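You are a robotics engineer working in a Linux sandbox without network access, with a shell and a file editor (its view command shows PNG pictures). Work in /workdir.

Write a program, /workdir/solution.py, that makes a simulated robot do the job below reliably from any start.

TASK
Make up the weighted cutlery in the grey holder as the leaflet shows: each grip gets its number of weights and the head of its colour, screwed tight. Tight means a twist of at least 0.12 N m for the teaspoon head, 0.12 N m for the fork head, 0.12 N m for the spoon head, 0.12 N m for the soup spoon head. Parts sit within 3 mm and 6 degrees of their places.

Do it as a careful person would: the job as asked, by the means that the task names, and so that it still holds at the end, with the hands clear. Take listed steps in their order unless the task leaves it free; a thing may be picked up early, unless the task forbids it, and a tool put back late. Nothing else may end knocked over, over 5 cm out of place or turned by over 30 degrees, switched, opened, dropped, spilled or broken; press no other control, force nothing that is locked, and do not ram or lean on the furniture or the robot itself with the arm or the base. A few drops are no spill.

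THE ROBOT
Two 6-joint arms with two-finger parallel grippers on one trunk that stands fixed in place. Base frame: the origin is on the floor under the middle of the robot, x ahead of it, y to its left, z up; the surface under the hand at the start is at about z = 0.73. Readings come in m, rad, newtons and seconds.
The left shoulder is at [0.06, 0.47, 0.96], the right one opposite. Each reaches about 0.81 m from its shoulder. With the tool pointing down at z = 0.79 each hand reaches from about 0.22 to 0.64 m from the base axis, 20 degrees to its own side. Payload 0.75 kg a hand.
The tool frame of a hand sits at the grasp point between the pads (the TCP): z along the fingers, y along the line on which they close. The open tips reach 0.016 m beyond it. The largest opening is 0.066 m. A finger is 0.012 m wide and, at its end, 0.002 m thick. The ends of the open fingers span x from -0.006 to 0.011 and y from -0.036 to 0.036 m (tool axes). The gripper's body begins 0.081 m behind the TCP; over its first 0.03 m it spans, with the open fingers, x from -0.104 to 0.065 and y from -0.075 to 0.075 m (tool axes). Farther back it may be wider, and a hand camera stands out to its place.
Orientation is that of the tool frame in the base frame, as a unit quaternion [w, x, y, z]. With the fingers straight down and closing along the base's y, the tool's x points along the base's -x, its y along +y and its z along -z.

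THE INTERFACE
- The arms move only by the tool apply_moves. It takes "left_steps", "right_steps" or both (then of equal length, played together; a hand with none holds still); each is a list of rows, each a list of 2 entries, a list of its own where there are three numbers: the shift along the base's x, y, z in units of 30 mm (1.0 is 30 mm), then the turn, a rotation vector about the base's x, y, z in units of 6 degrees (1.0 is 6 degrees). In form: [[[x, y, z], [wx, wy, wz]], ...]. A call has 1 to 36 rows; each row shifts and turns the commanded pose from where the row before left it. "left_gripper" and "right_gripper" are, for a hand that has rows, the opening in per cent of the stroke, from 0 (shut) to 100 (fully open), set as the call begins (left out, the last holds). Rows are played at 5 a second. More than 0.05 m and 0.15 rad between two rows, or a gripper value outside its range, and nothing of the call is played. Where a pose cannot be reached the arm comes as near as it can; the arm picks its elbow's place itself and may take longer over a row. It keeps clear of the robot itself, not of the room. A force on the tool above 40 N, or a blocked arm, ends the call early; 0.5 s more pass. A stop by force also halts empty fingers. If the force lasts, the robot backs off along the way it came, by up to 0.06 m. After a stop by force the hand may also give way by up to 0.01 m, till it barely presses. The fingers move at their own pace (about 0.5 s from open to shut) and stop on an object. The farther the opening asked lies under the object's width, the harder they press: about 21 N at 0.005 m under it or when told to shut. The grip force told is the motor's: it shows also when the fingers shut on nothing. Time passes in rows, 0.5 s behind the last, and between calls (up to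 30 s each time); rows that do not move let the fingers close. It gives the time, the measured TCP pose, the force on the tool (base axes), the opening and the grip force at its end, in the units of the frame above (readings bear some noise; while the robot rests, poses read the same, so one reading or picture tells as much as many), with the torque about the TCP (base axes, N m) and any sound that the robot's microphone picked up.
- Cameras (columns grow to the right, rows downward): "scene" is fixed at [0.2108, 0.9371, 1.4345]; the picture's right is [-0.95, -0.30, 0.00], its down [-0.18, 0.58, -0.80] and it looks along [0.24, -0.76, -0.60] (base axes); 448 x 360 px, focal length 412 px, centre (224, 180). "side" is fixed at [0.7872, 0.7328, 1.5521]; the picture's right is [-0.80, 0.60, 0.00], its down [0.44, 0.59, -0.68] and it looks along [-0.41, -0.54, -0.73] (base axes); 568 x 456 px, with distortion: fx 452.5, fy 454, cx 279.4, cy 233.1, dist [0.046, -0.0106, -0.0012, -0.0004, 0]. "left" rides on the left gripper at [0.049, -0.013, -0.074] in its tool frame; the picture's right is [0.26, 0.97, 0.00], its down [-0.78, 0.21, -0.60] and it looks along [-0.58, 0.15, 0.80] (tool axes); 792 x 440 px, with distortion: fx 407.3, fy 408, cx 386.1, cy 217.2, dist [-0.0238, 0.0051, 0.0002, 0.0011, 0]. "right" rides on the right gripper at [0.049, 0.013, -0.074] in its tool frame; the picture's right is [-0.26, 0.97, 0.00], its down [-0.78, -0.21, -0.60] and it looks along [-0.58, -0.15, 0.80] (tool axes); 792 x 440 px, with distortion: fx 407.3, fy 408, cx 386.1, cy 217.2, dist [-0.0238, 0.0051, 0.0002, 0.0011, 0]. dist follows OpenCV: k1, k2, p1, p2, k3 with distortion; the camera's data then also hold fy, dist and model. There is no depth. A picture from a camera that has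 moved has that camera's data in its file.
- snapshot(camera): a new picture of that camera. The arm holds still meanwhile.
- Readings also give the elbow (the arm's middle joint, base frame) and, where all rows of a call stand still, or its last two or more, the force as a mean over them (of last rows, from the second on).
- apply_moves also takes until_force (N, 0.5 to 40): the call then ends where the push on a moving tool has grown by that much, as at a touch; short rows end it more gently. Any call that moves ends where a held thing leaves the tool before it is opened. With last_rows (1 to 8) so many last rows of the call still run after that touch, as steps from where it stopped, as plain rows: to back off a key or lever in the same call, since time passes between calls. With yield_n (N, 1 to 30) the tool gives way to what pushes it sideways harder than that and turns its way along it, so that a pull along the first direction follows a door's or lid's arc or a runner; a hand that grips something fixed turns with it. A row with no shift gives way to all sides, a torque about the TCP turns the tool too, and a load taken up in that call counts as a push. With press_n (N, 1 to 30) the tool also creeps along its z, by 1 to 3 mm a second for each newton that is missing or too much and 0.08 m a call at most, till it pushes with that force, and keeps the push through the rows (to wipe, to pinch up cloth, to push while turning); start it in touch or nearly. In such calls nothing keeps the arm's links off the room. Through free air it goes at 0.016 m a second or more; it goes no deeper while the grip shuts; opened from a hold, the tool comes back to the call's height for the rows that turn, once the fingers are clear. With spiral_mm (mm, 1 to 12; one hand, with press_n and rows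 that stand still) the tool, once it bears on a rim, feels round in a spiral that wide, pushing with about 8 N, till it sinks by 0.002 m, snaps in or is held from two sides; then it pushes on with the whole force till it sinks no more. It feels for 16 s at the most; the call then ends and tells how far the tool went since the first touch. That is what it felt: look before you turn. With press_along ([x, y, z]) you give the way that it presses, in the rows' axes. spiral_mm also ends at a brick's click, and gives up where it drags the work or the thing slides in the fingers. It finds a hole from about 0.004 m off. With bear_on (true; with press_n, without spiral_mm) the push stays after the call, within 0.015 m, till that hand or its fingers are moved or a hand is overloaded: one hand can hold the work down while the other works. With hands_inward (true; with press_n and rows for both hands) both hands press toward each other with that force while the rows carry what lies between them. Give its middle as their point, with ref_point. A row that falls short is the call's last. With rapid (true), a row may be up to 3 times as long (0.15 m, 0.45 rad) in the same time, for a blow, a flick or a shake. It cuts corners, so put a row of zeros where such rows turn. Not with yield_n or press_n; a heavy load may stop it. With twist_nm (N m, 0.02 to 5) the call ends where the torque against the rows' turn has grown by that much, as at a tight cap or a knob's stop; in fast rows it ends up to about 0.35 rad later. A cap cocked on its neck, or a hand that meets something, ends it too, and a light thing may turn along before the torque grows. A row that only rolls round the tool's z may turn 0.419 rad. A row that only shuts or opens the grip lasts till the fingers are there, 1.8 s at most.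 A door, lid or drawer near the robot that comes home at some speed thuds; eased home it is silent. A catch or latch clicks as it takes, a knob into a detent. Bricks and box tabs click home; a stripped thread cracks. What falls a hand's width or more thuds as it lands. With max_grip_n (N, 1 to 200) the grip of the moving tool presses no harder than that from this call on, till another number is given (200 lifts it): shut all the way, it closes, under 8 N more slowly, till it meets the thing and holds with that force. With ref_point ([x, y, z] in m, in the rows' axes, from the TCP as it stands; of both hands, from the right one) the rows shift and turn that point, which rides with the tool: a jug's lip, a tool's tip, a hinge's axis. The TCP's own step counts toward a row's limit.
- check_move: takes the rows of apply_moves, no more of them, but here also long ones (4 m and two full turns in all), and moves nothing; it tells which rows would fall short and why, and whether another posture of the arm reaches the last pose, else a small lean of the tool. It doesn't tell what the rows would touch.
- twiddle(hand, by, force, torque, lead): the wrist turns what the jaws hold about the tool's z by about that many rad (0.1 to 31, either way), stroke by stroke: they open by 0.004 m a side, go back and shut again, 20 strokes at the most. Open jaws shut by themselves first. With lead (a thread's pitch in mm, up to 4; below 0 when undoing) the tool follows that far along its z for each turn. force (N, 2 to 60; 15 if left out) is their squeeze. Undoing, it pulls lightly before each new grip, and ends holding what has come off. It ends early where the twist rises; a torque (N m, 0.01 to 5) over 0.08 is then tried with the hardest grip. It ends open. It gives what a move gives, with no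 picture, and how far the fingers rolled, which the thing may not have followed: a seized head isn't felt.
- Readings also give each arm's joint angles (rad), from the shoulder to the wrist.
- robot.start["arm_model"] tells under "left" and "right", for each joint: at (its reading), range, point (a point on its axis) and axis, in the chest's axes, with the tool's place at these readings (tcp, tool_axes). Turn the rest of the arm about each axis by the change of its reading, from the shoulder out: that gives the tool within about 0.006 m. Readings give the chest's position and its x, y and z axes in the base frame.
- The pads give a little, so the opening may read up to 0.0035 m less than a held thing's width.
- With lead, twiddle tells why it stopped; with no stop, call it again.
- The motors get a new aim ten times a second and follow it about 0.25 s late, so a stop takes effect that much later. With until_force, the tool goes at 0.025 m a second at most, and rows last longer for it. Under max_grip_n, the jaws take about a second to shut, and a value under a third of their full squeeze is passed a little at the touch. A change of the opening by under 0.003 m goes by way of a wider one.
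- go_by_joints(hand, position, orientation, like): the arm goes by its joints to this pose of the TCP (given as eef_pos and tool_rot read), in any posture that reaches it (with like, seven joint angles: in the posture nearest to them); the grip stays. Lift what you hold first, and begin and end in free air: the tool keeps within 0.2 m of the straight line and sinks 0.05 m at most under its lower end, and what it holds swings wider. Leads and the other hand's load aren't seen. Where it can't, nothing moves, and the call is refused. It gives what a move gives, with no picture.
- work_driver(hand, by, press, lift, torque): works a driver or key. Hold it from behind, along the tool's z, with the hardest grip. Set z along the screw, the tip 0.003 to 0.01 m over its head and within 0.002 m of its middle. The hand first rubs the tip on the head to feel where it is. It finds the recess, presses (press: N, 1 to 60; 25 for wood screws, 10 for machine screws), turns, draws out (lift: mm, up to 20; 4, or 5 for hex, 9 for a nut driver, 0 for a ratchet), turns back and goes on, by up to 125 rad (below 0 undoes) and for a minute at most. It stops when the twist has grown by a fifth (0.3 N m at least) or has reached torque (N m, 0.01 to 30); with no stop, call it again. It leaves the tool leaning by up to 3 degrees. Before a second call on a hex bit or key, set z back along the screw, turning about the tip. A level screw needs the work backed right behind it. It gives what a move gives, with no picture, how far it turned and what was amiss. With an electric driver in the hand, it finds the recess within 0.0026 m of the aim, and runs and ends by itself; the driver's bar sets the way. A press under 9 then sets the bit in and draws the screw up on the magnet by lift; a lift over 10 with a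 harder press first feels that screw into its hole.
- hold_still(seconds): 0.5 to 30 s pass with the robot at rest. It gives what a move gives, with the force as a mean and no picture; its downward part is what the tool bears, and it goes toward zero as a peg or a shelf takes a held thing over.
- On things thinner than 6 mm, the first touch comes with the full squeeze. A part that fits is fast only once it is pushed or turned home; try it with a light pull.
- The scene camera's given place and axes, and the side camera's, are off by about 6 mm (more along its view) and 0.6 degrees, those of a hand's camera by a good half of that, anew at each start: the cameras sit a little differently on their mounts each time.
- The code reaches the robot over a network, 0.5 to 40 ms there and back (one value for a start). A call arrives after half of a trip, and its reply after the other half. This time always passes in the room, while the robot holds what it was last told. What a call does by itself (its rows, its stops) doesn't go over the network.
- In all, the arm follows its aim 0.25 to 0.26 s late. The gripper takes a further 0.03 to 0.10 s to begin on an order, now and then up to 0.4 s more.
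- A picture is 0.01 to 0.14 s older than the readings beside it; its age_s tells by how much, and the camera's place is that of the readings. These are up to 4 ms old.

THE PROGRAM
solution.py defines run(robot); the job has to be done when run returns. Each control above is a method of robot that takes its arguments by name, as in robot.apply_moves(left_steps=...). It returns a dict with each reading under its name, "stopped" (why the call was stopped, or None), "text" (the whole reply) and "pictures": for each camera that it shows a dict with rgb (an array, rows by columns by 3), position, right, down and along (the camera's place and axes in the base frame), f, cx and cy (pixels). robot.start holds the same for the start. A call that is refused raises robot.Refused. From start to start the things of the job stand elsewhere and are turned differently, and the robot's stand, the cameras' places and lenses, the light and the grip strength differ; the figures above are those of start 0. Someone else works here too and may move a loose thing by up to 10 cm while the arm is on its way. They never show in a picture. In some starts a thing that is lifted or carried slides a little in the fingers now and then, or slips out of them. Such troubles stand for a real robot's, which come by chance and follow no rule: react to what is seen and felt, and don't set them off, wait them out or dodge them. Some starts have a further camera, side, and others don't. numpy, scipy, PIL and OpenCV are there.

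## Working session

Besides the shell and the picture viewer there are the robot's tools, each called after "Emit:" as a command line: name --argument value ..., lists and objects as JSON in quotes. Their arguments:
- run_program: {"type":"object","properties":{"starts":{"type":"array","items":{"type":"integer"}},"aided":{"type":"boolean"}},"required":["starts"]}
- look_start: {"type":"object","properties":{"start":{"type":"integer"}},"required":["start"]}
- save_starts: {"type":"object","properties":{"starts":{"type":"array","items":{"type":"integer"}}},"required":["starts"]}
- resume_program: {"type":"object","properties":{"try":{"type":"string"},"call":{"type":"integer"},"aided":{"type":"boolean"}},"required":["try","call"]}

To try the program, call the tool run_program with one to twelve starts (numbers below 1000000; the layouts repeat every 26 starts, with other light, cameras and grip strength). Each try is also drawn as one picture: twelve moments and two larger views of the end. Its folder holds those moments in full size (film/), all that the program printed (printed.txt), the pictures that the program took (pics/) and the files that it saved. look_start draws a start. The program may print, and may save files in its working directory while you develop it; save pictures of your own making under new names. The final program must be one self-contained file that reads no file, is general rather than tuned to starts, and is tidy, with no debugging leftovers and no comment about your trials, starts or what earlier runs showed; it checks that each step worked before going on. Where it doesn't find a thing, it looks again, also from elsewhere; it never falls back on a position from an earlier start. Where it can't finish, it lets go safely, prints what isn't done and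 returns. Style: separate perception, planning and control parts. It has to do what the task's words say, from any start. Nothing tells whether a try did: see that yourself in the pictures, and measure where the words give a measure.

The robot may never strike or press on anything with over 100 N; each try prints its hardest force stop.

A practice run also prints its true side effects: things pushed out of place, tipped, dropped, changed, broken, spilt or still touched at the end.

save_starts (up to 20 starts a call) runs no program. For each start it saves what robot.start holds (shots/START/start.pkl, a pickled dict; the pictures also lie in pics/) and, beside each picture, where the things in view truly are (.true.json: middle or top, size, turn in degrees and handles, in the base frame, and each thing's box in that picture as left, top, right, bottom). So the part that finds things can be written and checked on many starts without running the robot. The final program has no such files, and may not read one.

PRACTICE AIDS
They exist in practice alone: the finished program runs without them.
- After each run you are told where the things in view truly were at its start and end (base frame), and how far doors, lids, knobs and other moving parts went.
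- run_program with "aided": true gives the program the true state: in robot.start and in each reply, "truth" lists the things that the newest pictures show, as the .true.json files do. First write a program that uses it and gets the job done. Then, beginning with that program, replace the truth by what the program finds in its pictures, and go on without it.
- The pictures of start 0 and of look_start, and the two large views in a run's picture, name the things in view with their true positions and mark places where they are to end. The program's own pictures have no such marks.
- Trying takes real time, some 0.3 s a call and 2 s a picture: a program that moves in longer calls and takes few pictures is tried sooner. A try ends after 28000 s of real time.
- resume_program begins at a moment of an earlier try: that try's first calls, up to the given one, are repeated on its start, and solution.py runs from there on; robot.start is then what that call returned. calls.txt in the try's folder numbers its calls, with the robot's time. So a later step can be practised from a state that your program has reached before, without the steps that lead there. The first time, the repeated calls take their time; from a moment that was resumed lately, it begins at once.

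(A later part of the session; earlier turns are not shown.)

Emit:
run_program --starts '[2,4,6,7,8,9,10,13,14]' --aided true

```text
start 2: the program ran to its end; ended at 861 s after 404 calls; force stops 0; side effects: none; picture: runs/024_start2/film.png
truly, at the start (base frame, m): cutlery grip middle [0.406, 0.216, 0.784], turned -126.0 degrees; grip weight middle [0.42, -0.095, 0.74], turned 137.0 degrees; cutlery grip middle [0.494, 0.286, 0.784], turned 40.0 degrees; grip weight middle [0.601, 0.011, 0.74], turned -40.0 degrees; grip weight middle [0.58, -0.072, 0.74], turned 71.0 degrees; cutlery grip middle [0.504, 0.35, 0.784], turned 10.0 degrees; grip weight middle [0.639, 0.309, 0.74], turned -49.0 degrees; grip weight middle [0.743, -0.413, 0.74], turned -120.0 degrees; grip weight middle [0.375, 0.124, 0.74], turned -160.0 degrees; cutlery grip middle [0.601, 0.065, 0.784], turned 109.0 degrees; grip weight middle [0.339, -0.124, 0.74], turned 68.0 degrees; grip weight middle [0.563, 0.12, 0.74], turned 11.0 degrees; grip weight middle [0.368, -0.24, 0.74], turned -124.0 degrees; grip weight middle [0.437, 0.046, 0.74], turned -29.0 degrees; teaspoon head middle [0.517, -0.211, 0.781], turned -88.0 degrees; fork head middle [0.591, -0.143, 0.799], turned -93.0 degrees
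truly, at the end (base frame, m): cutlery grip middle [0.519, 0.123, 0.792], turned -90.0 degrees; grip weight middle [0.42, -0.092, 0.74], turned 134.0 degrees; cutlery grip middle [0.519, 0.059, 0.792], turned 90.0 degrees; grip weight middle [0.293, -0.108, 0.738], turned -20.0 degrees; grip weight middle [0.344, -0.003, 0.74], turned 159.0 degrees; cutlery grip middle [0.443, -0.118, 0.744], turned 80.0 degrees; grip weight middle [0.639, 0.309, 0.74], turned -49.0 degrees; grip weight middle [0.743, -0.413, 0.74], turned -120.0 degrees; grip weight middle [0.375, 0.124, 0.74], turned -160.0 degrees; cutlery grip middle [0.52, -0.074, 0.792], turned 180.0 degrees; grip weight middle [0.287, -0.181, 0.74], turned 69.0 degrees; grip weight middle [0.304, 0.077, 0.74], turned -39.0 degrees; grip weight middle [0.368, -0.24, 0.74], turned -124.0 degrees; grip weight middle [0.437, 0.046, 0.74], turned -29.0 degrees; teaspoon head middle [0.517, -0.211, 0.781], turned -88.0 degrees; fork head middle [0.591, -0.143, 0.799], turned -93.0 degrees
Stopped: a grip is not to be found
Not done: the blue grip is not seated; the yellow grip has 0 of 1 weights; the green grip has 0 of 2 weights; the blue grip has 0 of 3 weights; the red grip has 0 of 4 weights; the yellow head is not screwed tight; the green head is not screwed tight; the blue head is not screwed tight; the red head is not screwed tight
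real 1182 cpu 116 mem 224 setbacks 11

start 4: the program ran to its end; ended at 1877 s after 949 calls; force stops 0; side effects: none; picture: runs/024_start4/film.png
truly, at the start (base frame, m): cutlery grip middle [0.355, 0.244, 0.784], turned 152.0 degrees; grip weight middle [0.407, 0.096, 0.74], turned 18.0 degrees; cutlery grip middle [0.385, 0.394, 0.784], turned 178.0 degrees; grip weight middle [0.671, 0.128, 0.74], turned 93.0 degrees; grip weight middle [0.4, -0.031, 0.74], turned -72.0 degrees; cutlery grip middle [0.701, 0.519, 0.784], turned -25.0 degrees; grip weight middle [0.445, 0.312, 0.74], turned 111.0 degrees; grip weight middle [0.43, -0.161, 0.74], turned 79.0 degrees; grip weight middle [0.632, 0.485, 0.74], turned -8.0 degrees; cutlery grip middle [0.426, 0.187, 0.784], turned -85.0 degrees; grip weight middle [0.536, -0.342, 0.74], turned -50.0 degrees; grip weight middle [0.519, 0.538, 0.74], turned -78.0 degrees; grip weight middle [0.586, -0.349, 0.74], turned -161.0 degrees; grip weight middle [0.579, 0.241, 0.74], turned -34.0 degrees; teaspoon head middle [0.606, 0.074, 0.781], turned -146.0 degrees; fork head middle [0.59, -0.094, 0.799], turned -91.0 degrees
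truly, at the end (base frame, m): cutlery grip middle [0.52, 0.174, 0.792], turned 179.0 degrees; grip weight middle [0.521, 0.042, 0.794], turned 28.0 degrees; cutlery grip middle [0.52, 0.108, 0.792], turned 178.0 degrees; grip weight middle [0.521, 0.042, 0.774], turned 54.0 degrees; grip weight middle [0.521, -0.024, 0.754], turned -124.0 degrees; cutlery grip middle [0.52, 0.042, 0.792], turned -2.0 degrees; grip weight middle [0.519, 0.107, 0.774], turned 106.0 degrees; grip weight middle [0.519, -0.025, 0.774], turned 38.0 degrees; grip weight middle [0.52, 0.108, 0.754], turned -59.0 degrees; cutlery grip middle [0.52, -0.024, 0.792], turned -2.0 degrees; grip weight middle [0.519, -0.024, 0.794], turned -47.0 degrees; grip weight middle [0.519, 0.173, 0.754], turned -125.0 degrees; grip weight middle [0.519, -0.024, 0.814], turned -120.0 degrees; grip weight middle [0.521, 0.042, 0.754], turned -16.0 degrees; teaspoon head middle [0.52, 0.174, 0.883], turned -163.0 degrees; fork head middle [0.52, 0.108, 0.894], turned 6.0 degrees
Done.
real 2372 cpu 110 mem 224 setbacks 1

start 6: the program ran to its end; ended at 1805 s after 904 calls; force stops 0; side effects: none; picture: runs/024_start6/film.png
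truly, at the start (base frame, m): cutlery grip middle [0.397, 0.319, 0.784], turned 174.0 degrees; grip weight middle [0.666, -0.207, 0.74], turned -81.0 degrees; cutlery grip middle [0.397, 0.401, 0.784], turned -22.0 degrees; grip weight middle [0.469, 0.256, 0.74], turned 149.0 degrees; grip weight middle [0.358, -0.053, 0.74], turned 84.0 degrees; cutlery grip middle [0.333, 0.023, 0.784], turned 167.0 degrees; grip weight middle [0.543, 0.056, 0.74], turned -87.0 degrees; grip weight middle [0.339, -0.253, 0.74], turned -36.0 degrees; grip weight middle [0.54, 0.354, 0.74], turned -81.0 degrees; cutlery grip middle [0.526, 0.204, 0.784], turned 103.0 degrees; grip weight middle [0.627, -0.212, 0.74], turned 34.0 degrees; grip weight middle [0.308, 0.276, 0.74], turned -150.0 degrees; grip weight middle [0.538, -0.056, 0.74], turned 155.0 degrees; grip weight middle [0.495, 0.427, 0.74], turned -11.0 degrees; teaspoon head middle [0.389, 0.028, 0.781], turned -105.0 degrees; fork head middle [0.527, -0.186, 0.799], turned -83.0 degrees
truly, at the end (base frame, m): cutlery grip middle [0.47, 0.124, 0.792], turned 88.0 degrees; grip weight middle [0.47, -0.073, 0.754], turned -57.0 degrees; cutlery grip middle [0.47, 0.058, 0.792], turned -91.0 degrees; grip weight middle [0.471, -0.008, 0.754], turned 170.0 degrees; grip weight middle [0.47, -0.008, 0.794], turned -124.0 degrees; cutlery grip middle [0.47, -0.008, 0.792], turned 179.0 degrees; grip weight middle [0.47, -0.008, 0.774], turned -99.0 degrees; grip weight middle [0.47, -0.073, 0.794], turned -33.0 degrees; grip weight middle [0.47, 0.058, 0.754], turned -150.0 degrees; cutlery grip middle [0.47, -0.074, 0.792], turned -2.0 degrees; grip weight middle [0.47, -0.074, 0.774], turned 14.0 degrees; grip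 weight middle [0.471, 0.058, 0.774], turned -175.0 degrees; grip weight middle [0.469, -0.074, 0.814], turned 30.0 degrees; grip weight middle [0.469, 0.123, 0.754], turned -103.0 degrees; teaspoon head middle [0.47, 0.124, 0.883], turned 154.0 degrees; fork head middle [0.47, 0.058, 0.894], turned -44.0 degrees
Done.
real 2313 cpu 114 mem 218 setbacks 3

start 7: the program ran to its end; ended at 1781 s after 867 calls; force stops 0; side effects: none; picture: runs/024_start7/film.png
truly, at the start (base frame, m): cutlery grip middle [0.401, 0.175, 0.784], turned -114.0 degrees; grip weight middle [0.422, -0.219, 0.74], turned 57.0 degrees; cutlery grip middle [0.507, 0.371, 0.784], turned 30.0 degrees; grip weight middle [0.476, 0.183, 0.74], turned 19.0 degrees; grip weight middle [0.602, -0.462, 0.74], turned -21.0 degrees; cutlery grip middle [0.519, -0.156, 0.784], turned -90.0 degrees; grip weight middle [0.554, 0.235, 0.74], turned 99.0 degrees; grip weight middle [0.39, -0.002, 0.74], turned -127.0 degrees; grip weight middle [0.381, 0.1, 0.74], turned -90.0 degrees; cutlery grip middle [0.54, 0.464, 0.784], turned 16.0 degrees; grip weight middle [0.591, 0.067, 0.74], turned 64.0 degrees; grip weight middle [0.578, -0.031, 0.74], turned -81.0 degrees; grip weight middle [0.349, -0.034, 0.74], turned -33.0 degrees; grip weight middle [0.517, 0.042, 0.74], turned -43.0 degrees; teaspoon head middle [0.657, -0.282, 0.781], turned -17.0 degrees; fork head middle [0.578, -0.179, 0.799], turned -87.0 degrees
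truly, at the end (base frame, m): cutlery grip middle [0.47, 0.074, 0.792], turned -91.0 degrees; grip weight middle [0.471, -0.124, 0.794], turned 57.0 degrees; cutlery grip middle [0.47, 0.008, 0.792], turned -92.0 degrees; grip weight middle [0.47, 0.008, 0.754], turned -60.0 degrees; grip weight middle [0.47, -0.124, 0.814], turned 18.0 degrees; cutlery grip middle [0.47, -0.058, 0.792], turned -1.0 degrees; grip weight middle [0.47, 0.073, 0.754], turned 125.0 degrees; grip weight middle [0.469, -0.059, 0.794], turned -105.0 degrees; grip weight middle [0.47, 0.007, 0.774], turned -171.0 degrees; cutlery grip middle [0.47, -0.124, 0.792], turned 178.0 degrees; grip weight middle [0.469, -0.059, 0.754], turned 52.0 degrees; grip weight middle [0.47, -0.059, 0.774], turned -35.0 degrees; grip weight middle [0.47, -0.124, 0.754], turned -61.0 degrees; grip weight middle [0.47, -0.123, 0.774], turned -123.0 degrees; teaspoon head middle [0.47, 0.074, 0.883], turned 65.0 degrees; fork head middle [0.47, 0.008, 0.894], turned -148.0 degrees
Done.
real 2324 cpu 111 mem 224 setbacks 1

start 8: the program ran to its end; ended at 1716 s after 848 calls; force stops 0; side effects: none; picture: runs/024_start8/film.png
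truly, at the start (base frame, m): cutlery grip middle [0.506, 0.358, 0.784], turned 97.0 degrees; grip weight middle [0.236, 0.068, 0.74], turned 32.0 degrees; cutlery grip middle [0.314, 0.46, 0.784], turned -116.0 degrees; grip weight middle [0.348, 0.151, 0.74], turned -178.0 degrees; grip weight middle [0.34, 0.238, 0.74], turned -41.0 degrees; cutlery grip middle [0.469, 0.457, 0.784], turned -107.0 degrees; grip weight middle [0.582, 0.279, 0.74], turned -92.0 degrees; grip weight middle [0.304, -0.166, 0.74], turned -26.0 degrees; grip weight middle [0.234, 0.172, 0.74], turned -124.0 degrees; cutlery grip middle [0.575, 0.36, 0.784], turned 39.0 degrees; grip weight middle [0.439, -0.056, 0.74], turned 120.0 degrees; grip weight middle [0.534, 0.273, 0.74], turned 59.0 degrees; grip weight middle [0.512, -0.234, 0.74], turned 48.0 degrees; grip weight middle [0.568, 0.611, 0.74], turned -123.0 degrees; teaspoon head middle [0.345, 0.098, 0.744], turned -96.0 degrees; fork head middle [0.569, -0.062, 0.799], turned -91.0 degrees
truly, at the end (base frame, m): cutlery grip middle [0.47, 0.224, 0.792], turned 90.0 degrees; grip weight middle [0.469, 0.025, 0.754], turned 166.0 degrees; cutlery grip middle [0.47, 0.158, 0.792], turned -91.0 degrees; grip weight middle [0.47, 0.091, 0.794], turned -172.0 degrees; grip weight middle [0.47, 0.092, 0.754], turned -30.0 degrees; cutlery grip middle [0.47, 0.092, 0.792], turned -91.0 degrees; grip weight middle [0.47, 0.026, 0.774], turned 28.0 degrees; grip weight middle [0.469, 0.093, 0.774], turned 54.0 degrees; cutlery grip middle [0.47, 0.026, 0.792], turned 88.0 degrees; grip weight middle [0.47, 0.025, 0.814], turned 178.0 degrees; grip weight middle [0.47, 0.157, 0.774], turned -11.0 degrees; grip weight middle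 [0.469, 0.025, 0.794], turned 173.0 degrees; grip weight middle [0.469, 0.223, 0.754], turned -155.0 degrees; teaspoon head middle [0.47, 0.224, 0.883], turned 45.0 degrees; fork head middle [0.47, 0.158, 0.894], turned 38.0 degrees; spoon head middle [0.47, 0.092, 0.892], turned -34.0 degrees
Done.
real 2228 cpu 96 mem 234 setbacks 3

start 9: the program ran to its end; ended at 1717 s after 845 calls; force stops 0; side effects: none; picture: runs/024_start9/film.png
truly, at the start (base frame, m): cutlery grip middle [0.48, 0.361, 0.784], turned 57.0 degrees; grip weight middle [0.461, -0.38, 0.74], turned 116.0 degrees; cutlery grip middle [0.557, 0.149, 0.784], turned 11.0 degrees; grip weight middle [0.677, 0.383, 0.74], turned 88.0 degrees; grip weight middle [0.605, 0.051, 0.74], turned 73.0 degrees; cutlery grip middle [0.427, 0.367, 0.784], turned -79.0 degrees; grip weight middle [0.569, 0.081, 0.74], turned 170.0 degrees; grip weight middle [0.311, -0.34, 0.74], turned 12.0 degrees; grip weight middle [0.491, 0.276, 0.74], turned 82.0 degrees; cutlery grip middle [0.275, 0.123, 0.784], turned 42.0 degrees; grip weight middle [0.566, -0.081, 0.74], turned -95.0 degrees; grip weight middle [0.345, 0.096, 0.74], turned -94.0 degrees; grip weight middle [0.328, -0.059, 0.74], turned 8.0 degrees; grip weight middle [0.497, 0.217, 0.74], turned -117.0 degrees; teaspoon head middle [0.744, -0.303, 0.781], turned 124.0 degrees; fork head middle [0.61, -0.152, 0.799], turned -91.0 degrees
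truly, at the end (base frame, m): cutlery grip middle [0.47, 0.124, 0.792], turned -1.0 degrees; grip weight middle [0.469, -0.074, 0.794], turned 81.0 degrees; cutlery grip middle [0.47, 0.058, 0.792], turned -1.0 degrees; grip weight middle [0.469, 0.124, 0.754], turned 100.0 degrees; grip weight middle [0.469, -0.008, 0.794], turned -122.0 degrees; cutlery grip middle [0.47, -0.008, 0.792], turned 88.0 degrees; grip weight middle [0.47, -0.009, 0.774], turned -180.0 degrees; grip weight middle [0.471, 0.058, 0.754], turned 62.0 degrees; cutlery grip middle [0.47, -0.074, 0.792], turned -2.0 degrees; grip weight middle [0.47, -0.074, 0.814], turned 177.0 degrees; grip weight middle [0.469, -0.008, 0.754], turned -86.0 degrees; grip weight middle [0.47, 0.058, 0.774], turned -153.0 degrees; teaspoon head middle [0.47, 0.124, 0.883], turned 156.0 degrees; fork head middle [0.47, 0.058, 0.894], turned -165.0 degrees; spoon head middle [0.47, -0.008, 0.892], turned 38.0 degrees; soup spoon head middle [0.47, -0.074, 0.888], turned 7.0 degrees
Done.
real 2201 cpu 102 mem 218 setbacks 3

start 10: the program ran to its end; ended at 2016 s after 1026 calls; force stops 0; side effects: none; picture: runs/024_start10/film.png
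truly, at the start (base frame, m): cutlery grip middle [0.452, 0.405, 0.784], turned 92.0 degrees; grip weight middle [0.666, -0.115, 0.74], turned 124.0 degrees; cutlery grip middle [0.332, 0.414, 0.784], turned -171.0 degrees; grip weight middle [0.624, 0.383, 0.74], turned 161.0 degrees; grip weight middle [0.381, 0.041, 0.74], turned 82.0 degrees; cutlery grip middle [0.57, 0.077, 0.784], turned 69.0 degrees; grip weight middle [0.329, 0.101, 0.74], turned -102.0 degrees; grip weight middle [0.336, -0.039, 0.74], turned -96.0 degrees; grip weight middle [0.376, 0.13, 0.74], turned -43.0 degrees; cutlery grip middle [0.571, 0.475, 0.784], turned 175.0 degrees; grip weight middle [0.612, 0.122, 0.74], turned -133.0 degrees; grip weight middle [0.651, 0.341, 0.74], turned -27.0 degrees; grip weight middle [0.447, -0.104, 0.74], turned 158.0 degrees; grip weight middle [0.627, 0.187, 0.74], turned -104.0 degrees; teaspoon head middle [0.53, -0.289, 0.781], turned -172.0 degrees; fork head middle [0.587, -0.043, 0.799], turned -108.0 degrees
truly, at the end (base frame, m): cutlery grip middle [0.52, 0.224, 0.792], turned 90.0 degrees; grip weight middle [0.52, 0.025, 0.794], turned 123.0 degrees; cutlery grip middle [0.52, 0.158, 0.792], turned 178.0 degrees; grip weight middle [0.52, 0.223, 0.754], turned 141.0 degrees; grip weight middle [0.519, 0.091, 0.794], turned 80.0 degrees; cutlery grip middle [0.52, 0.092, 0.792], turned 89.0 degrees; grip weight middle [0.519, 0.092, 0.774], turned -101.0 degrees; grip weight middle [0.52, 0.091, 0.754], turned -28.0 degrees; cutlery grip middle [0.52, 0.026, 0.792], turned 88.0 degrees; grip weight middle [0.52, 0.025, 0.814], turned 161.0 degrees; grip weight middle [0.52, 0.158, 0.754], turned -27.0 degrees; grip weight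 middle [0.52, 0.025, 0.774], turned 69.0 degrees; grip weight middle [0.519, 0.157, 0.774], turned -143.0 degrees; teaspoon head middle [0.52, 0.224, 0.883], turned 156.0 degrees; fork head middle [0.52, 0.158, 0.894], turned 2.0 degrees; spoon head middle [0.52, 0.092, 0.892], turned -29.0 degrees
Done.
real 2595 cpu 116 mem 224 setbacks 4

start 13: the program ran to its end; ended at 1710 s after 870 calls; force stops 0; side effects: none; picture: runs/024_start13/film.png
truly, at the start (base frame, m): cutlery grip middle [0.523, 0.191, 0.784], turned -49.0 degrees; grip weight middle [0.391, -0.17, 0.74], turned 39.0 degrees; cutlery grip middle [0.573, 0.399, 0.784], turned 120.0 degrees; grip weight middle [0.565, 0.084, 0.74], turned 48.0 degrees; grip weight middle [0.53, -0.062, 0.74], turned 88.0 degrees; cutlery grip middle [0.389, 0.335, 0.784], turned -157.0 degrees; grip weight middle [0.528, 0.111, 0.74], turned -111.0 degrees; grip weight middle [0.48, -0.155, 0.74], turned 108.0 degrees; grip weight middle [0.611, 0.118, 0.74], turned 166.0 degrees; cutlery grip middle [0.607, 0.244, 0.784], turned 7.0 degrees; grip weight middle [0.368, -0.093, 0.74], turned 119.0 degrees; grip weight middle [0.518, 0.292, 0.74], turned 2.0 degrees; grip weight middle [0.349, 0.115, 0.74], turned -80.0 degrees; grip weight middle [0.592, 0.184, 0.74], turned 175.0 degrees; teaspoon head middle [0.63, 0.048, 0.781], turned -179.0 degrees; fork head middle [0.545, -0.122, 0.799], turned -82.0 degrees
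truly, at the end (base frame, m): cutlery grip middle [0.47, 0.174, 0.792], turned -3.0 degrees; grip weight middle [0.47, -0.024, 0.794], turned 35.0 degrees; cutlery grip middle [0.47, 0.108, 0.792], turned 90.0 degrees; grip weight middle [0.47, -0.023, 0.774], turned -30.0 degrees; cutlery grip middle [0.47, 0.042, 0.792], turned 180.0 degrees; grip weight middle [0.469, 0.042, 0.774], turned -101.0 degrees; grip weight middle [0.47, 0.109, 0.774], turned 153.0 degrees; cutlery grip middle [0.47, -0.024, 0.792], turned -92.0 degrees; grip weight middle [0.47, 0.043, 0.794], turned 118.0 degrees; grip weight middle [0.469, 0.174, 0.754], turned 0.0 degrees; grip weight middle [0.471, 0.042, 0.754], turned -57.0 degrees; grip weight middle [0.47, 0.108, 0.754], turned -174.0 degrees; teaspoon head middle [0.47, 0.174, 0.883], turned 139.0 degrees; fork head middle [0.47, 0.108, 0.894], turned -141.0 degrees; spoon head middle [0.47, 0.042, 0.892], turned 12.0 degrees; soup spoon head middle [0.47, -0.024, 0.888], turned 135.0 degrees
Done.
real 2104 cpu 104 mem 215 setbacks 2

start 14: the program ran to its end; ended at 1670 s after 861 calls; force stops 0; side effects: none; picture: runs/024_start14/film.png
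truly, at the start (base frame, m): cutlery grip middle [0.508, 0.523, 0.784], turned 158.0 degrees; grip weight middle [0.573, 0.016, 0.74], turned -83.0 degrees; cutlery grip middle [0.549, 0.111, 0.784], turned 35.0 degrees; grip weight middle [0.415, 0.286, 0.74], turned -50.0 degrees; grip weight middle [0.297, -0.233, 0.74], turned 105.0 degrees; cutlery grip middle [0.329, 0.226, 0.784], turned 94.0 degrees; grip weight middle [0.562, 0.06, 0.74], turned 93.0 degrees; grip weight middle [0.602, 0.09, 0.74], turned -97.0 degrees; grip weight middle [0.526, 0.173, 0.74], turned -34.0 degrees; cutlery grip middle [0.67, 0.266, 0.784], turned 99.0 degrees; grip weight middle [0.679, -0.292, 0.74], turned -67.0 degrees; grip weight middle [0.556, 0.392, 0.74], turned -11.0 degrees; grip weight middle [0.304, -0.116, 0.74], turned -28.0 degrees; grip weight middle [0.428, 0.418, 0.74], turned -156.0 degrees; teaspoon head middle [0.422, -0.159, 0.781], turned 73.0 degrees; fork head middle [0.514, -0.184, 0.799], turned -76.0 degrees
truly, at the end (base frame, m): cutlery grip middle [0.47, 0.124, 0.792], turned 177.0 degrees; grip weight middle [0.471, -0.074, 0.754], turned -59.0 degrees; cutlery grip middle [0.47, 0.058, 0.792], turned 88.0 degrees; grip weight middle [0.47, 0.059, 0.774], turned -32.0 degrees; grip weight middle [0.47, -0.074, 0.794], turned 101.0 degrees; cutlery grip middle [0.47, -0.008, 0.792], turned -91.0 degrees; grip weight middle [0.47, -0.009, 0.794], turned 124.0 degrees; grip weight middle [0.47, -0.008, 0.774], turned -101.0 degrees; grip weight middle [0.469, -0.008, 0.754], turned -11.0 degrees; cutlery grip middle [0.47, -0.074, 0.792], turned -2.0 degrees; grip weight middle [0.47, 0.059, 0.754], turned -42.0 degrees; grip weight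 middle [0.469, -0.074, 0.774], turned -94.0 degrees; grip weight middle [0.47, 0.125, 0.754], turned 171.0 degrees; teaspoon head middle [0.47, 0.124, 0.883], turned 179.0 degrees; fork head middle [0.47, 0.058, 0.894], turned -149.0 degrees; spoon head middle [0.47, -0.008, 0.892], turned 17.0 degrees
Done.
real 2101 cpu 99 mem 216 setbacks 1
```

```bash
cd /workdir; grep -H "SETBACK\|STOP\|MISSING\|RIM" runs/024_*/notes.txt | grep -v "torque grew" | cut -c1-230; grep -n "PLAN" runs/024_start2/notes.txt
```

```text
runs/024_start10/notes.txt:[70] STOP stopped in row 6 (left hand): the held thing left the tool; the commanded pose is now the measured one
runs/024_start10/notes.txt:[71] SETBACK the arm was stopped on its way [0.63 0.19 0.89]
runs/024_start10/notes.txt:[348] MISSING 1 ['grey holder', 'red head', 'green head', 'blue head', 'wood rack', 'yellow head', 'yellow grip', 'green grip', 'blue grip', 'red grip'] 2
runs/024_start10/notes.txt:[368] STOP stopped in row 11 (right hand): the arm was blocked (hand on something outside); the commanded pose is now the measured one
runs/024_start10/notes.txt:[369] SETBACK the arm was stopped on its way [ 0.3  -0.57  1.09]
runs/024_start10/notes.txt:[375] MISSING 1 ['grey holder', 'red head', 'green head', 'blue head', 'wood rack', 'yellow head', 'yellow grip', 'green grip', 'blue grip', 'red grip'] 2
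runs/024_start10/notes.txt:[797] SETBACK things have shifted by the green head None
runs/024_start10/notes.txt:[941] SETBACK things have shifted by the yellow head None
runs/024_start13/notes.txt:[329] SETBACK the brass weight is not where it was [ 0.39 -0.17  0.74]
runs/024_start13/notes.txt:[400] SETBACK things have shifted by the green head None
runs/024_start14/notes.txt:[130] SETBACK things have shifted by the blue grip None
runs/024_start2/notes.txt:[109] STOP stopped in row 8 (left hand): the held thing left the tool; the commanded pose is now the measured one
runs/024_start2/notes.txt:[110] SETBACK the arm was stopped on its way [ 0.31 -0.05  0.77]
runs/024_start2/notes.txt:[180] STOP stopped in row 8 (left hand): the held thing left the tool; the commanded pose is now the measured one
runs/024_start2/notes.txt:[181] SETBACK the arm was stopped on its way [0.44 0.37 1.  ]
runs/024_start2/notes.txt:[187] MISSING 1 ['grey holder', 'green head', 'yellow head', 'wood rack', 'blue head', 'red head', 'red grip', 'yellow grip', 'green grip', 'blue grip'] 10
runs/024_start2/notes.txt:[193] MISSING 1 ['grey holder', 'green head', 'yellow head', 'wood rack', 'blue head', 'red head', 'red grip', 'yellow grip', 'green grip', 'blue grip'] 10
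runs/024_start2/notes.txt:[209] STOP stopped in row 27 (left hand): the held thing left the tool; the commanded pose is now the measured one
runs/024_start2/notes.txt:[210] SETBACK the arm was stopped on its way [ 0.52 -0.    0.95]
runs/024_start2/notes.txt:[217] MISSING 1 ['grey holder', 'green head', 'yellow head', 'wood rack', 'blue head', 'red head', 'red grip', 'yellow grip', 'green grip', 'blue grip'] 10
runs/024_start2/notes.txt:[223] MISSING 1 ['grey holder', 'green head', 'yellow head', 'wood rack', 'blue head', 'red head', 'red grip', 'yellow grip', 'green grip', 'blue grip'] 10
runs/024_start2/notes.txt:[229] MISSING 1 ['grey holder', 'green head', 'yellow head', 'wood rack', 'blue head', 'red head', 'red grip', 'yellow grip', 'green grip', 'blue grip'] 10
runs/024_start2/notes.txt:[258] SETBACK a grip is not to be found None
runs/024_start2/notes.txt:[258] MISSING 1 ['grey holder', 'green head', 'yellow head', 'wood rack', 'blue head', 'red head', 'yellow grip', 'green grip', 'blue grip', 'red grip'] 10
runs/024_start2/notes.txt:[265] MISSING 1 ['grey holder', 'green head', 'yellow head', 'wood rack', 'blue head', 'red head', 'yellow grip', 'green grip', 'blue grip', 'red grip'] 10
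runs/024_start2/notes.txt:[271] MISSING 1 ['grey holder', 'green head', 'yellow head', 'wood rack', 'blue head', 'red head', 'yellow grip', 'green grip', 'blue grip', 'red grip'] 10
runs/024_start2/notes.txt:[277] SETBACK a grip is not to be found None
runs/024_start2/notes.txt:[277] MISSING 1 ['grey holder', 'green head', 'yellow head', 'wood rack', 'blue head', 'red head', 'yellow grip', 'green grip', 'blue grip', 'red grip'] 10
runs/024_start2/notes.txt:[283] MISSING 1 ['grey holder', 'green head', 'yellow head', 'wood rack', 'blue head', 'red head', 'yellow grip', 'green grip', 'blue grip', 'red grip'] 10
runs/024_start2/notes.txt:[289] MISSING 1 ['grey holder', 'green head', 'yellow head', 'wood rack', 'blue head', 'red head', 'yellow grip', 'green grip', 'blue grip', 'red grip'] 10
runs/024_start2/notes.txt:[295] SETBACK a grip is not to be found None
runs/024_start2/notes.txt:[295] MISSING 1 ['grey holder', 'green head', 'yellow head', 'wood rack', 'blue head', 'red head', 'yellow grip', 'green grip', 'blue grip', 'red grip'] 10
runs/024_start2/notes.txt:[301] MISSING 1 ['grey holder', 'green head', 'yellow head', 'wood rack', 'blue head', 'red head', 'yellow grip', 'green grip', 'blue grip', 'red grip'] 10
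runs/024_start2/notes.txt:[307] MISSING 1 ['grey holder', 'green head', 'yellow head', 'wood rack', 'blue head', 'red head', 'yellow grip', 'green grip', 'blue grip', 'red grip'] 10
runs/024_start2/notes.txt:[313] SETBACK a grip is not to be found None
runs/024_start2/notes.txt:[313] MISSING 1 ['grey holder', 'green head', 'yellow head', 'wood rack', 'blue head', 'red head', 'yellow grip', 'green grip', 'blue grip', 'red grip'] 10
runs/024_start2/notes.txt:[319] MISSING 1 ['grey holder', 'green head', 'yellow head', 'wood rack', 'blue head', 'red head', 'yellow grip', 'green grip', 'blue grip', 'red grip'] 10
runs/024_start2/notes.txt:[325] MISSING 1 ['grey holder', 'green head', 'yellow head', 'wood rack', 'blue head', 'red head', 'yellow grip', 'green grip', 'blue grip', 'red grip'] 10
runs/024_start2/notes.txt:[331] SETBACK a grip is not to be found None
runs/024_start2/notes.txt:[331] MISSING 1 ['grey holder', 'green head', 'yellow head', 'wood rack', 'blue head', 'red head', 'yellow grip', 'green grip', 'blue grip', 'red grip'] 10
runs/024_start2/notes.txt:[337] MISSING 1 ['grey holder', 'green head', 'yellow head', 'wood rack', 'blue head', 'red head', 'yellow grip', 'green grip', 'blue grip', 'red grip'] 10
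runs/024_start2/notes.txt:[343] MISSING 1 ['grey holder', 'green head', 'yellow head', 'wood rack', 'blue head', 'red head', 'yellow grip', 'green grip', 'blue grip', 'red grip'] 10
runs/024_start2/notes.txt:[349] SETBACK a grip is not to be found None
runs/024_start2/notes.txt:[349] MISSING 1 ['grey holder', 'green head', 'yellow head', 'wood rack', 'blue head', 'red head', 'yellow grip', 'green grip', 'blue grip', 'red grip'] 10
runs/024_start2/notes.txt:[355] MISSING 1 ['grey holder', 'green head', 'yellow head', 'wood rack', 'blue head', 'red head', 'yellow grip', 'green grip', 'blue grip', 'red grip'] 10
runs/024_start2/notes.txt:[361] MISSING 1 ['grey holder', 'green head', 'yellow head', 'wood rack', 'blue head', 'red head', 'yellow grip', 'green grip', 'blue grip', 'red grip'] 10
runs/024_start2/notes.txt:[367] SETBACK a grip is not to be found None
runs/024_start2/notes.txt:[367] MISSING 1 ['grey holder', 'green head', 'yellow head', 'wood rack', 'blue head', 'red head', 'yellow grip', 'green grip', 'blue grip', 'red grip'] 10
runs/024_start2/notes.txt:[373] MISSING 1 ['grey holder', 'green head', 'yellow head', 'wood rack', 'blue head', 'red head', 'yellow grip', 'green grip', 'blue grip', 'red grip'] 10
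runs/024_start2/notes.txt:[379] MISSING 1 ['grey holder', 'green head', 'yellow head', 'wood rack', 'blue head', 'red head', 'yellow grip', 'green grip', 'blue grip', 'red grip'] 10
runs/024_start2/notes.txt:[385] SETBACK a grip is not to be found None
runs/024_start2/notes.txt:[385] MISSING 1 ['grey holder', 'green head', 'yellow head', 'wood rack', 'blue head', 'red head', 'yellow grip', 'green grip', 'blue grip', 'red grip'] 10
runs/024_start2/notes.txt:[391] MISSING 1 ['grey holder', 'green head', 'yellow head', 'wood rack', 'blue head', 'red head', 'yellow grip', 'green grip', 'blue grip', 'red grip'] 10
runs/024_start2/notes.txt:[397] MISSING 1 ['grey holder', 'green head', 'yellow head', 'wood rack', 'blue head', 'red head', 'yellow grip', 'green grip', 'blue grip', 'red grip'] 10
runs/024_start4/notes.txt:[79] MISSING 1 ['grey holder', 'red grip', 'green grip', 'blue head', 'yellow grip', 'blue grip', 'wood rack', 'green head', 'red head', 'yellow head'] 9
runs/024_start4/notes.txt:[414] SETBACK things have shifted by the green head None
runs/024_start4/notes.txt:[641] MISSING 1 ['grey holder', 'wood rack', 'red head', 'yellow grip', 'green grip', 'blue grip', 'red grip', 'green head', 'yellow head'] 0
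runs/024_start6/notes.txt:[155] SETBACK the red grip can't be brought to its place as it is held None
runs/024_start6/notes.txt:[301] SETBACK the brass weight can't be brought to its place as it is held None
runs/024_start6/notes.txt:[445] RIM 0.1212 5.718 4.679 [3.07 1.76 1.04]
runs/024_start6/notes.txt:[471] SETBACK things have shifted by the green head None
runs/024_start6/notes.txt:[653] MISSING 1 ['grey holder', 'wood rack', 'red head', 'yellow grip', 'green grip', 'blue grip', 'red grip', 'green head', 'yellow head'] 0
runs/024_start7/notes.txt:[612] MISSING 1 ['grey holder', 'red head', 'wood rack', 'yellow grip', 'green grip', 'blue grip', 'red grip', 'blue head', 'green head'] 0
runs/024_start7/notes.txt:[659] SETBACK things have shifted by the yellow head None
runs/024_start8/notes.txt:[355] SETBACK things have shifted by the red head None
runs/024_start8/notes.txt:[546] SETBACK things have shifted by the blue head None
runs/024_start8/notes.txt:[670] SETBACK things have shifted by the green head None
runs/024_start9/notes.txt:[341] SETBACK the brass weight keeps sliding in the fingers None
runs/024_start9/notes.txt:[732] SETBACK the red head has slipped [ 0.49 -0.18  0.77]
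runs/024_start9/notes.txt:[733] STOP stopped in row 1 (right hand): the held thing left the tool; the commanded pose is now the measured one
runs/024_start9/notes.txt:[734] SETBACK the arm was stopped on its way [ 0.49 -0.18  0.78]
2:[35] PLAN brass weight [ 0.59 -0.07] right lean 30 [0.35 0.  ]
11:[54] PLAN brass weight [0.57 0.12] left lean 10 [0.31 0.08]
20:[75] PLAN red grip [0.61 0.07] left lean 38 [0.31 0.18]
29:[94] PLAN brass weight [0.61 0.01] left lean 38 [ 0.31 -0.06]
35:[118] PLAN yellow grip [0.41 0.22] left lean 10 direct
46:[144] PLAN green grip [0.5  0.29] left lean 20 direct
57:[169] PLAN blue grip [0.51 0.35] left lean 38 direct
65:[199] PLAN blue grip [0.52 0.37] left lean 10 direct
74:[235] PLAN red grip [0.31 0.18] right lean 38 direct
```

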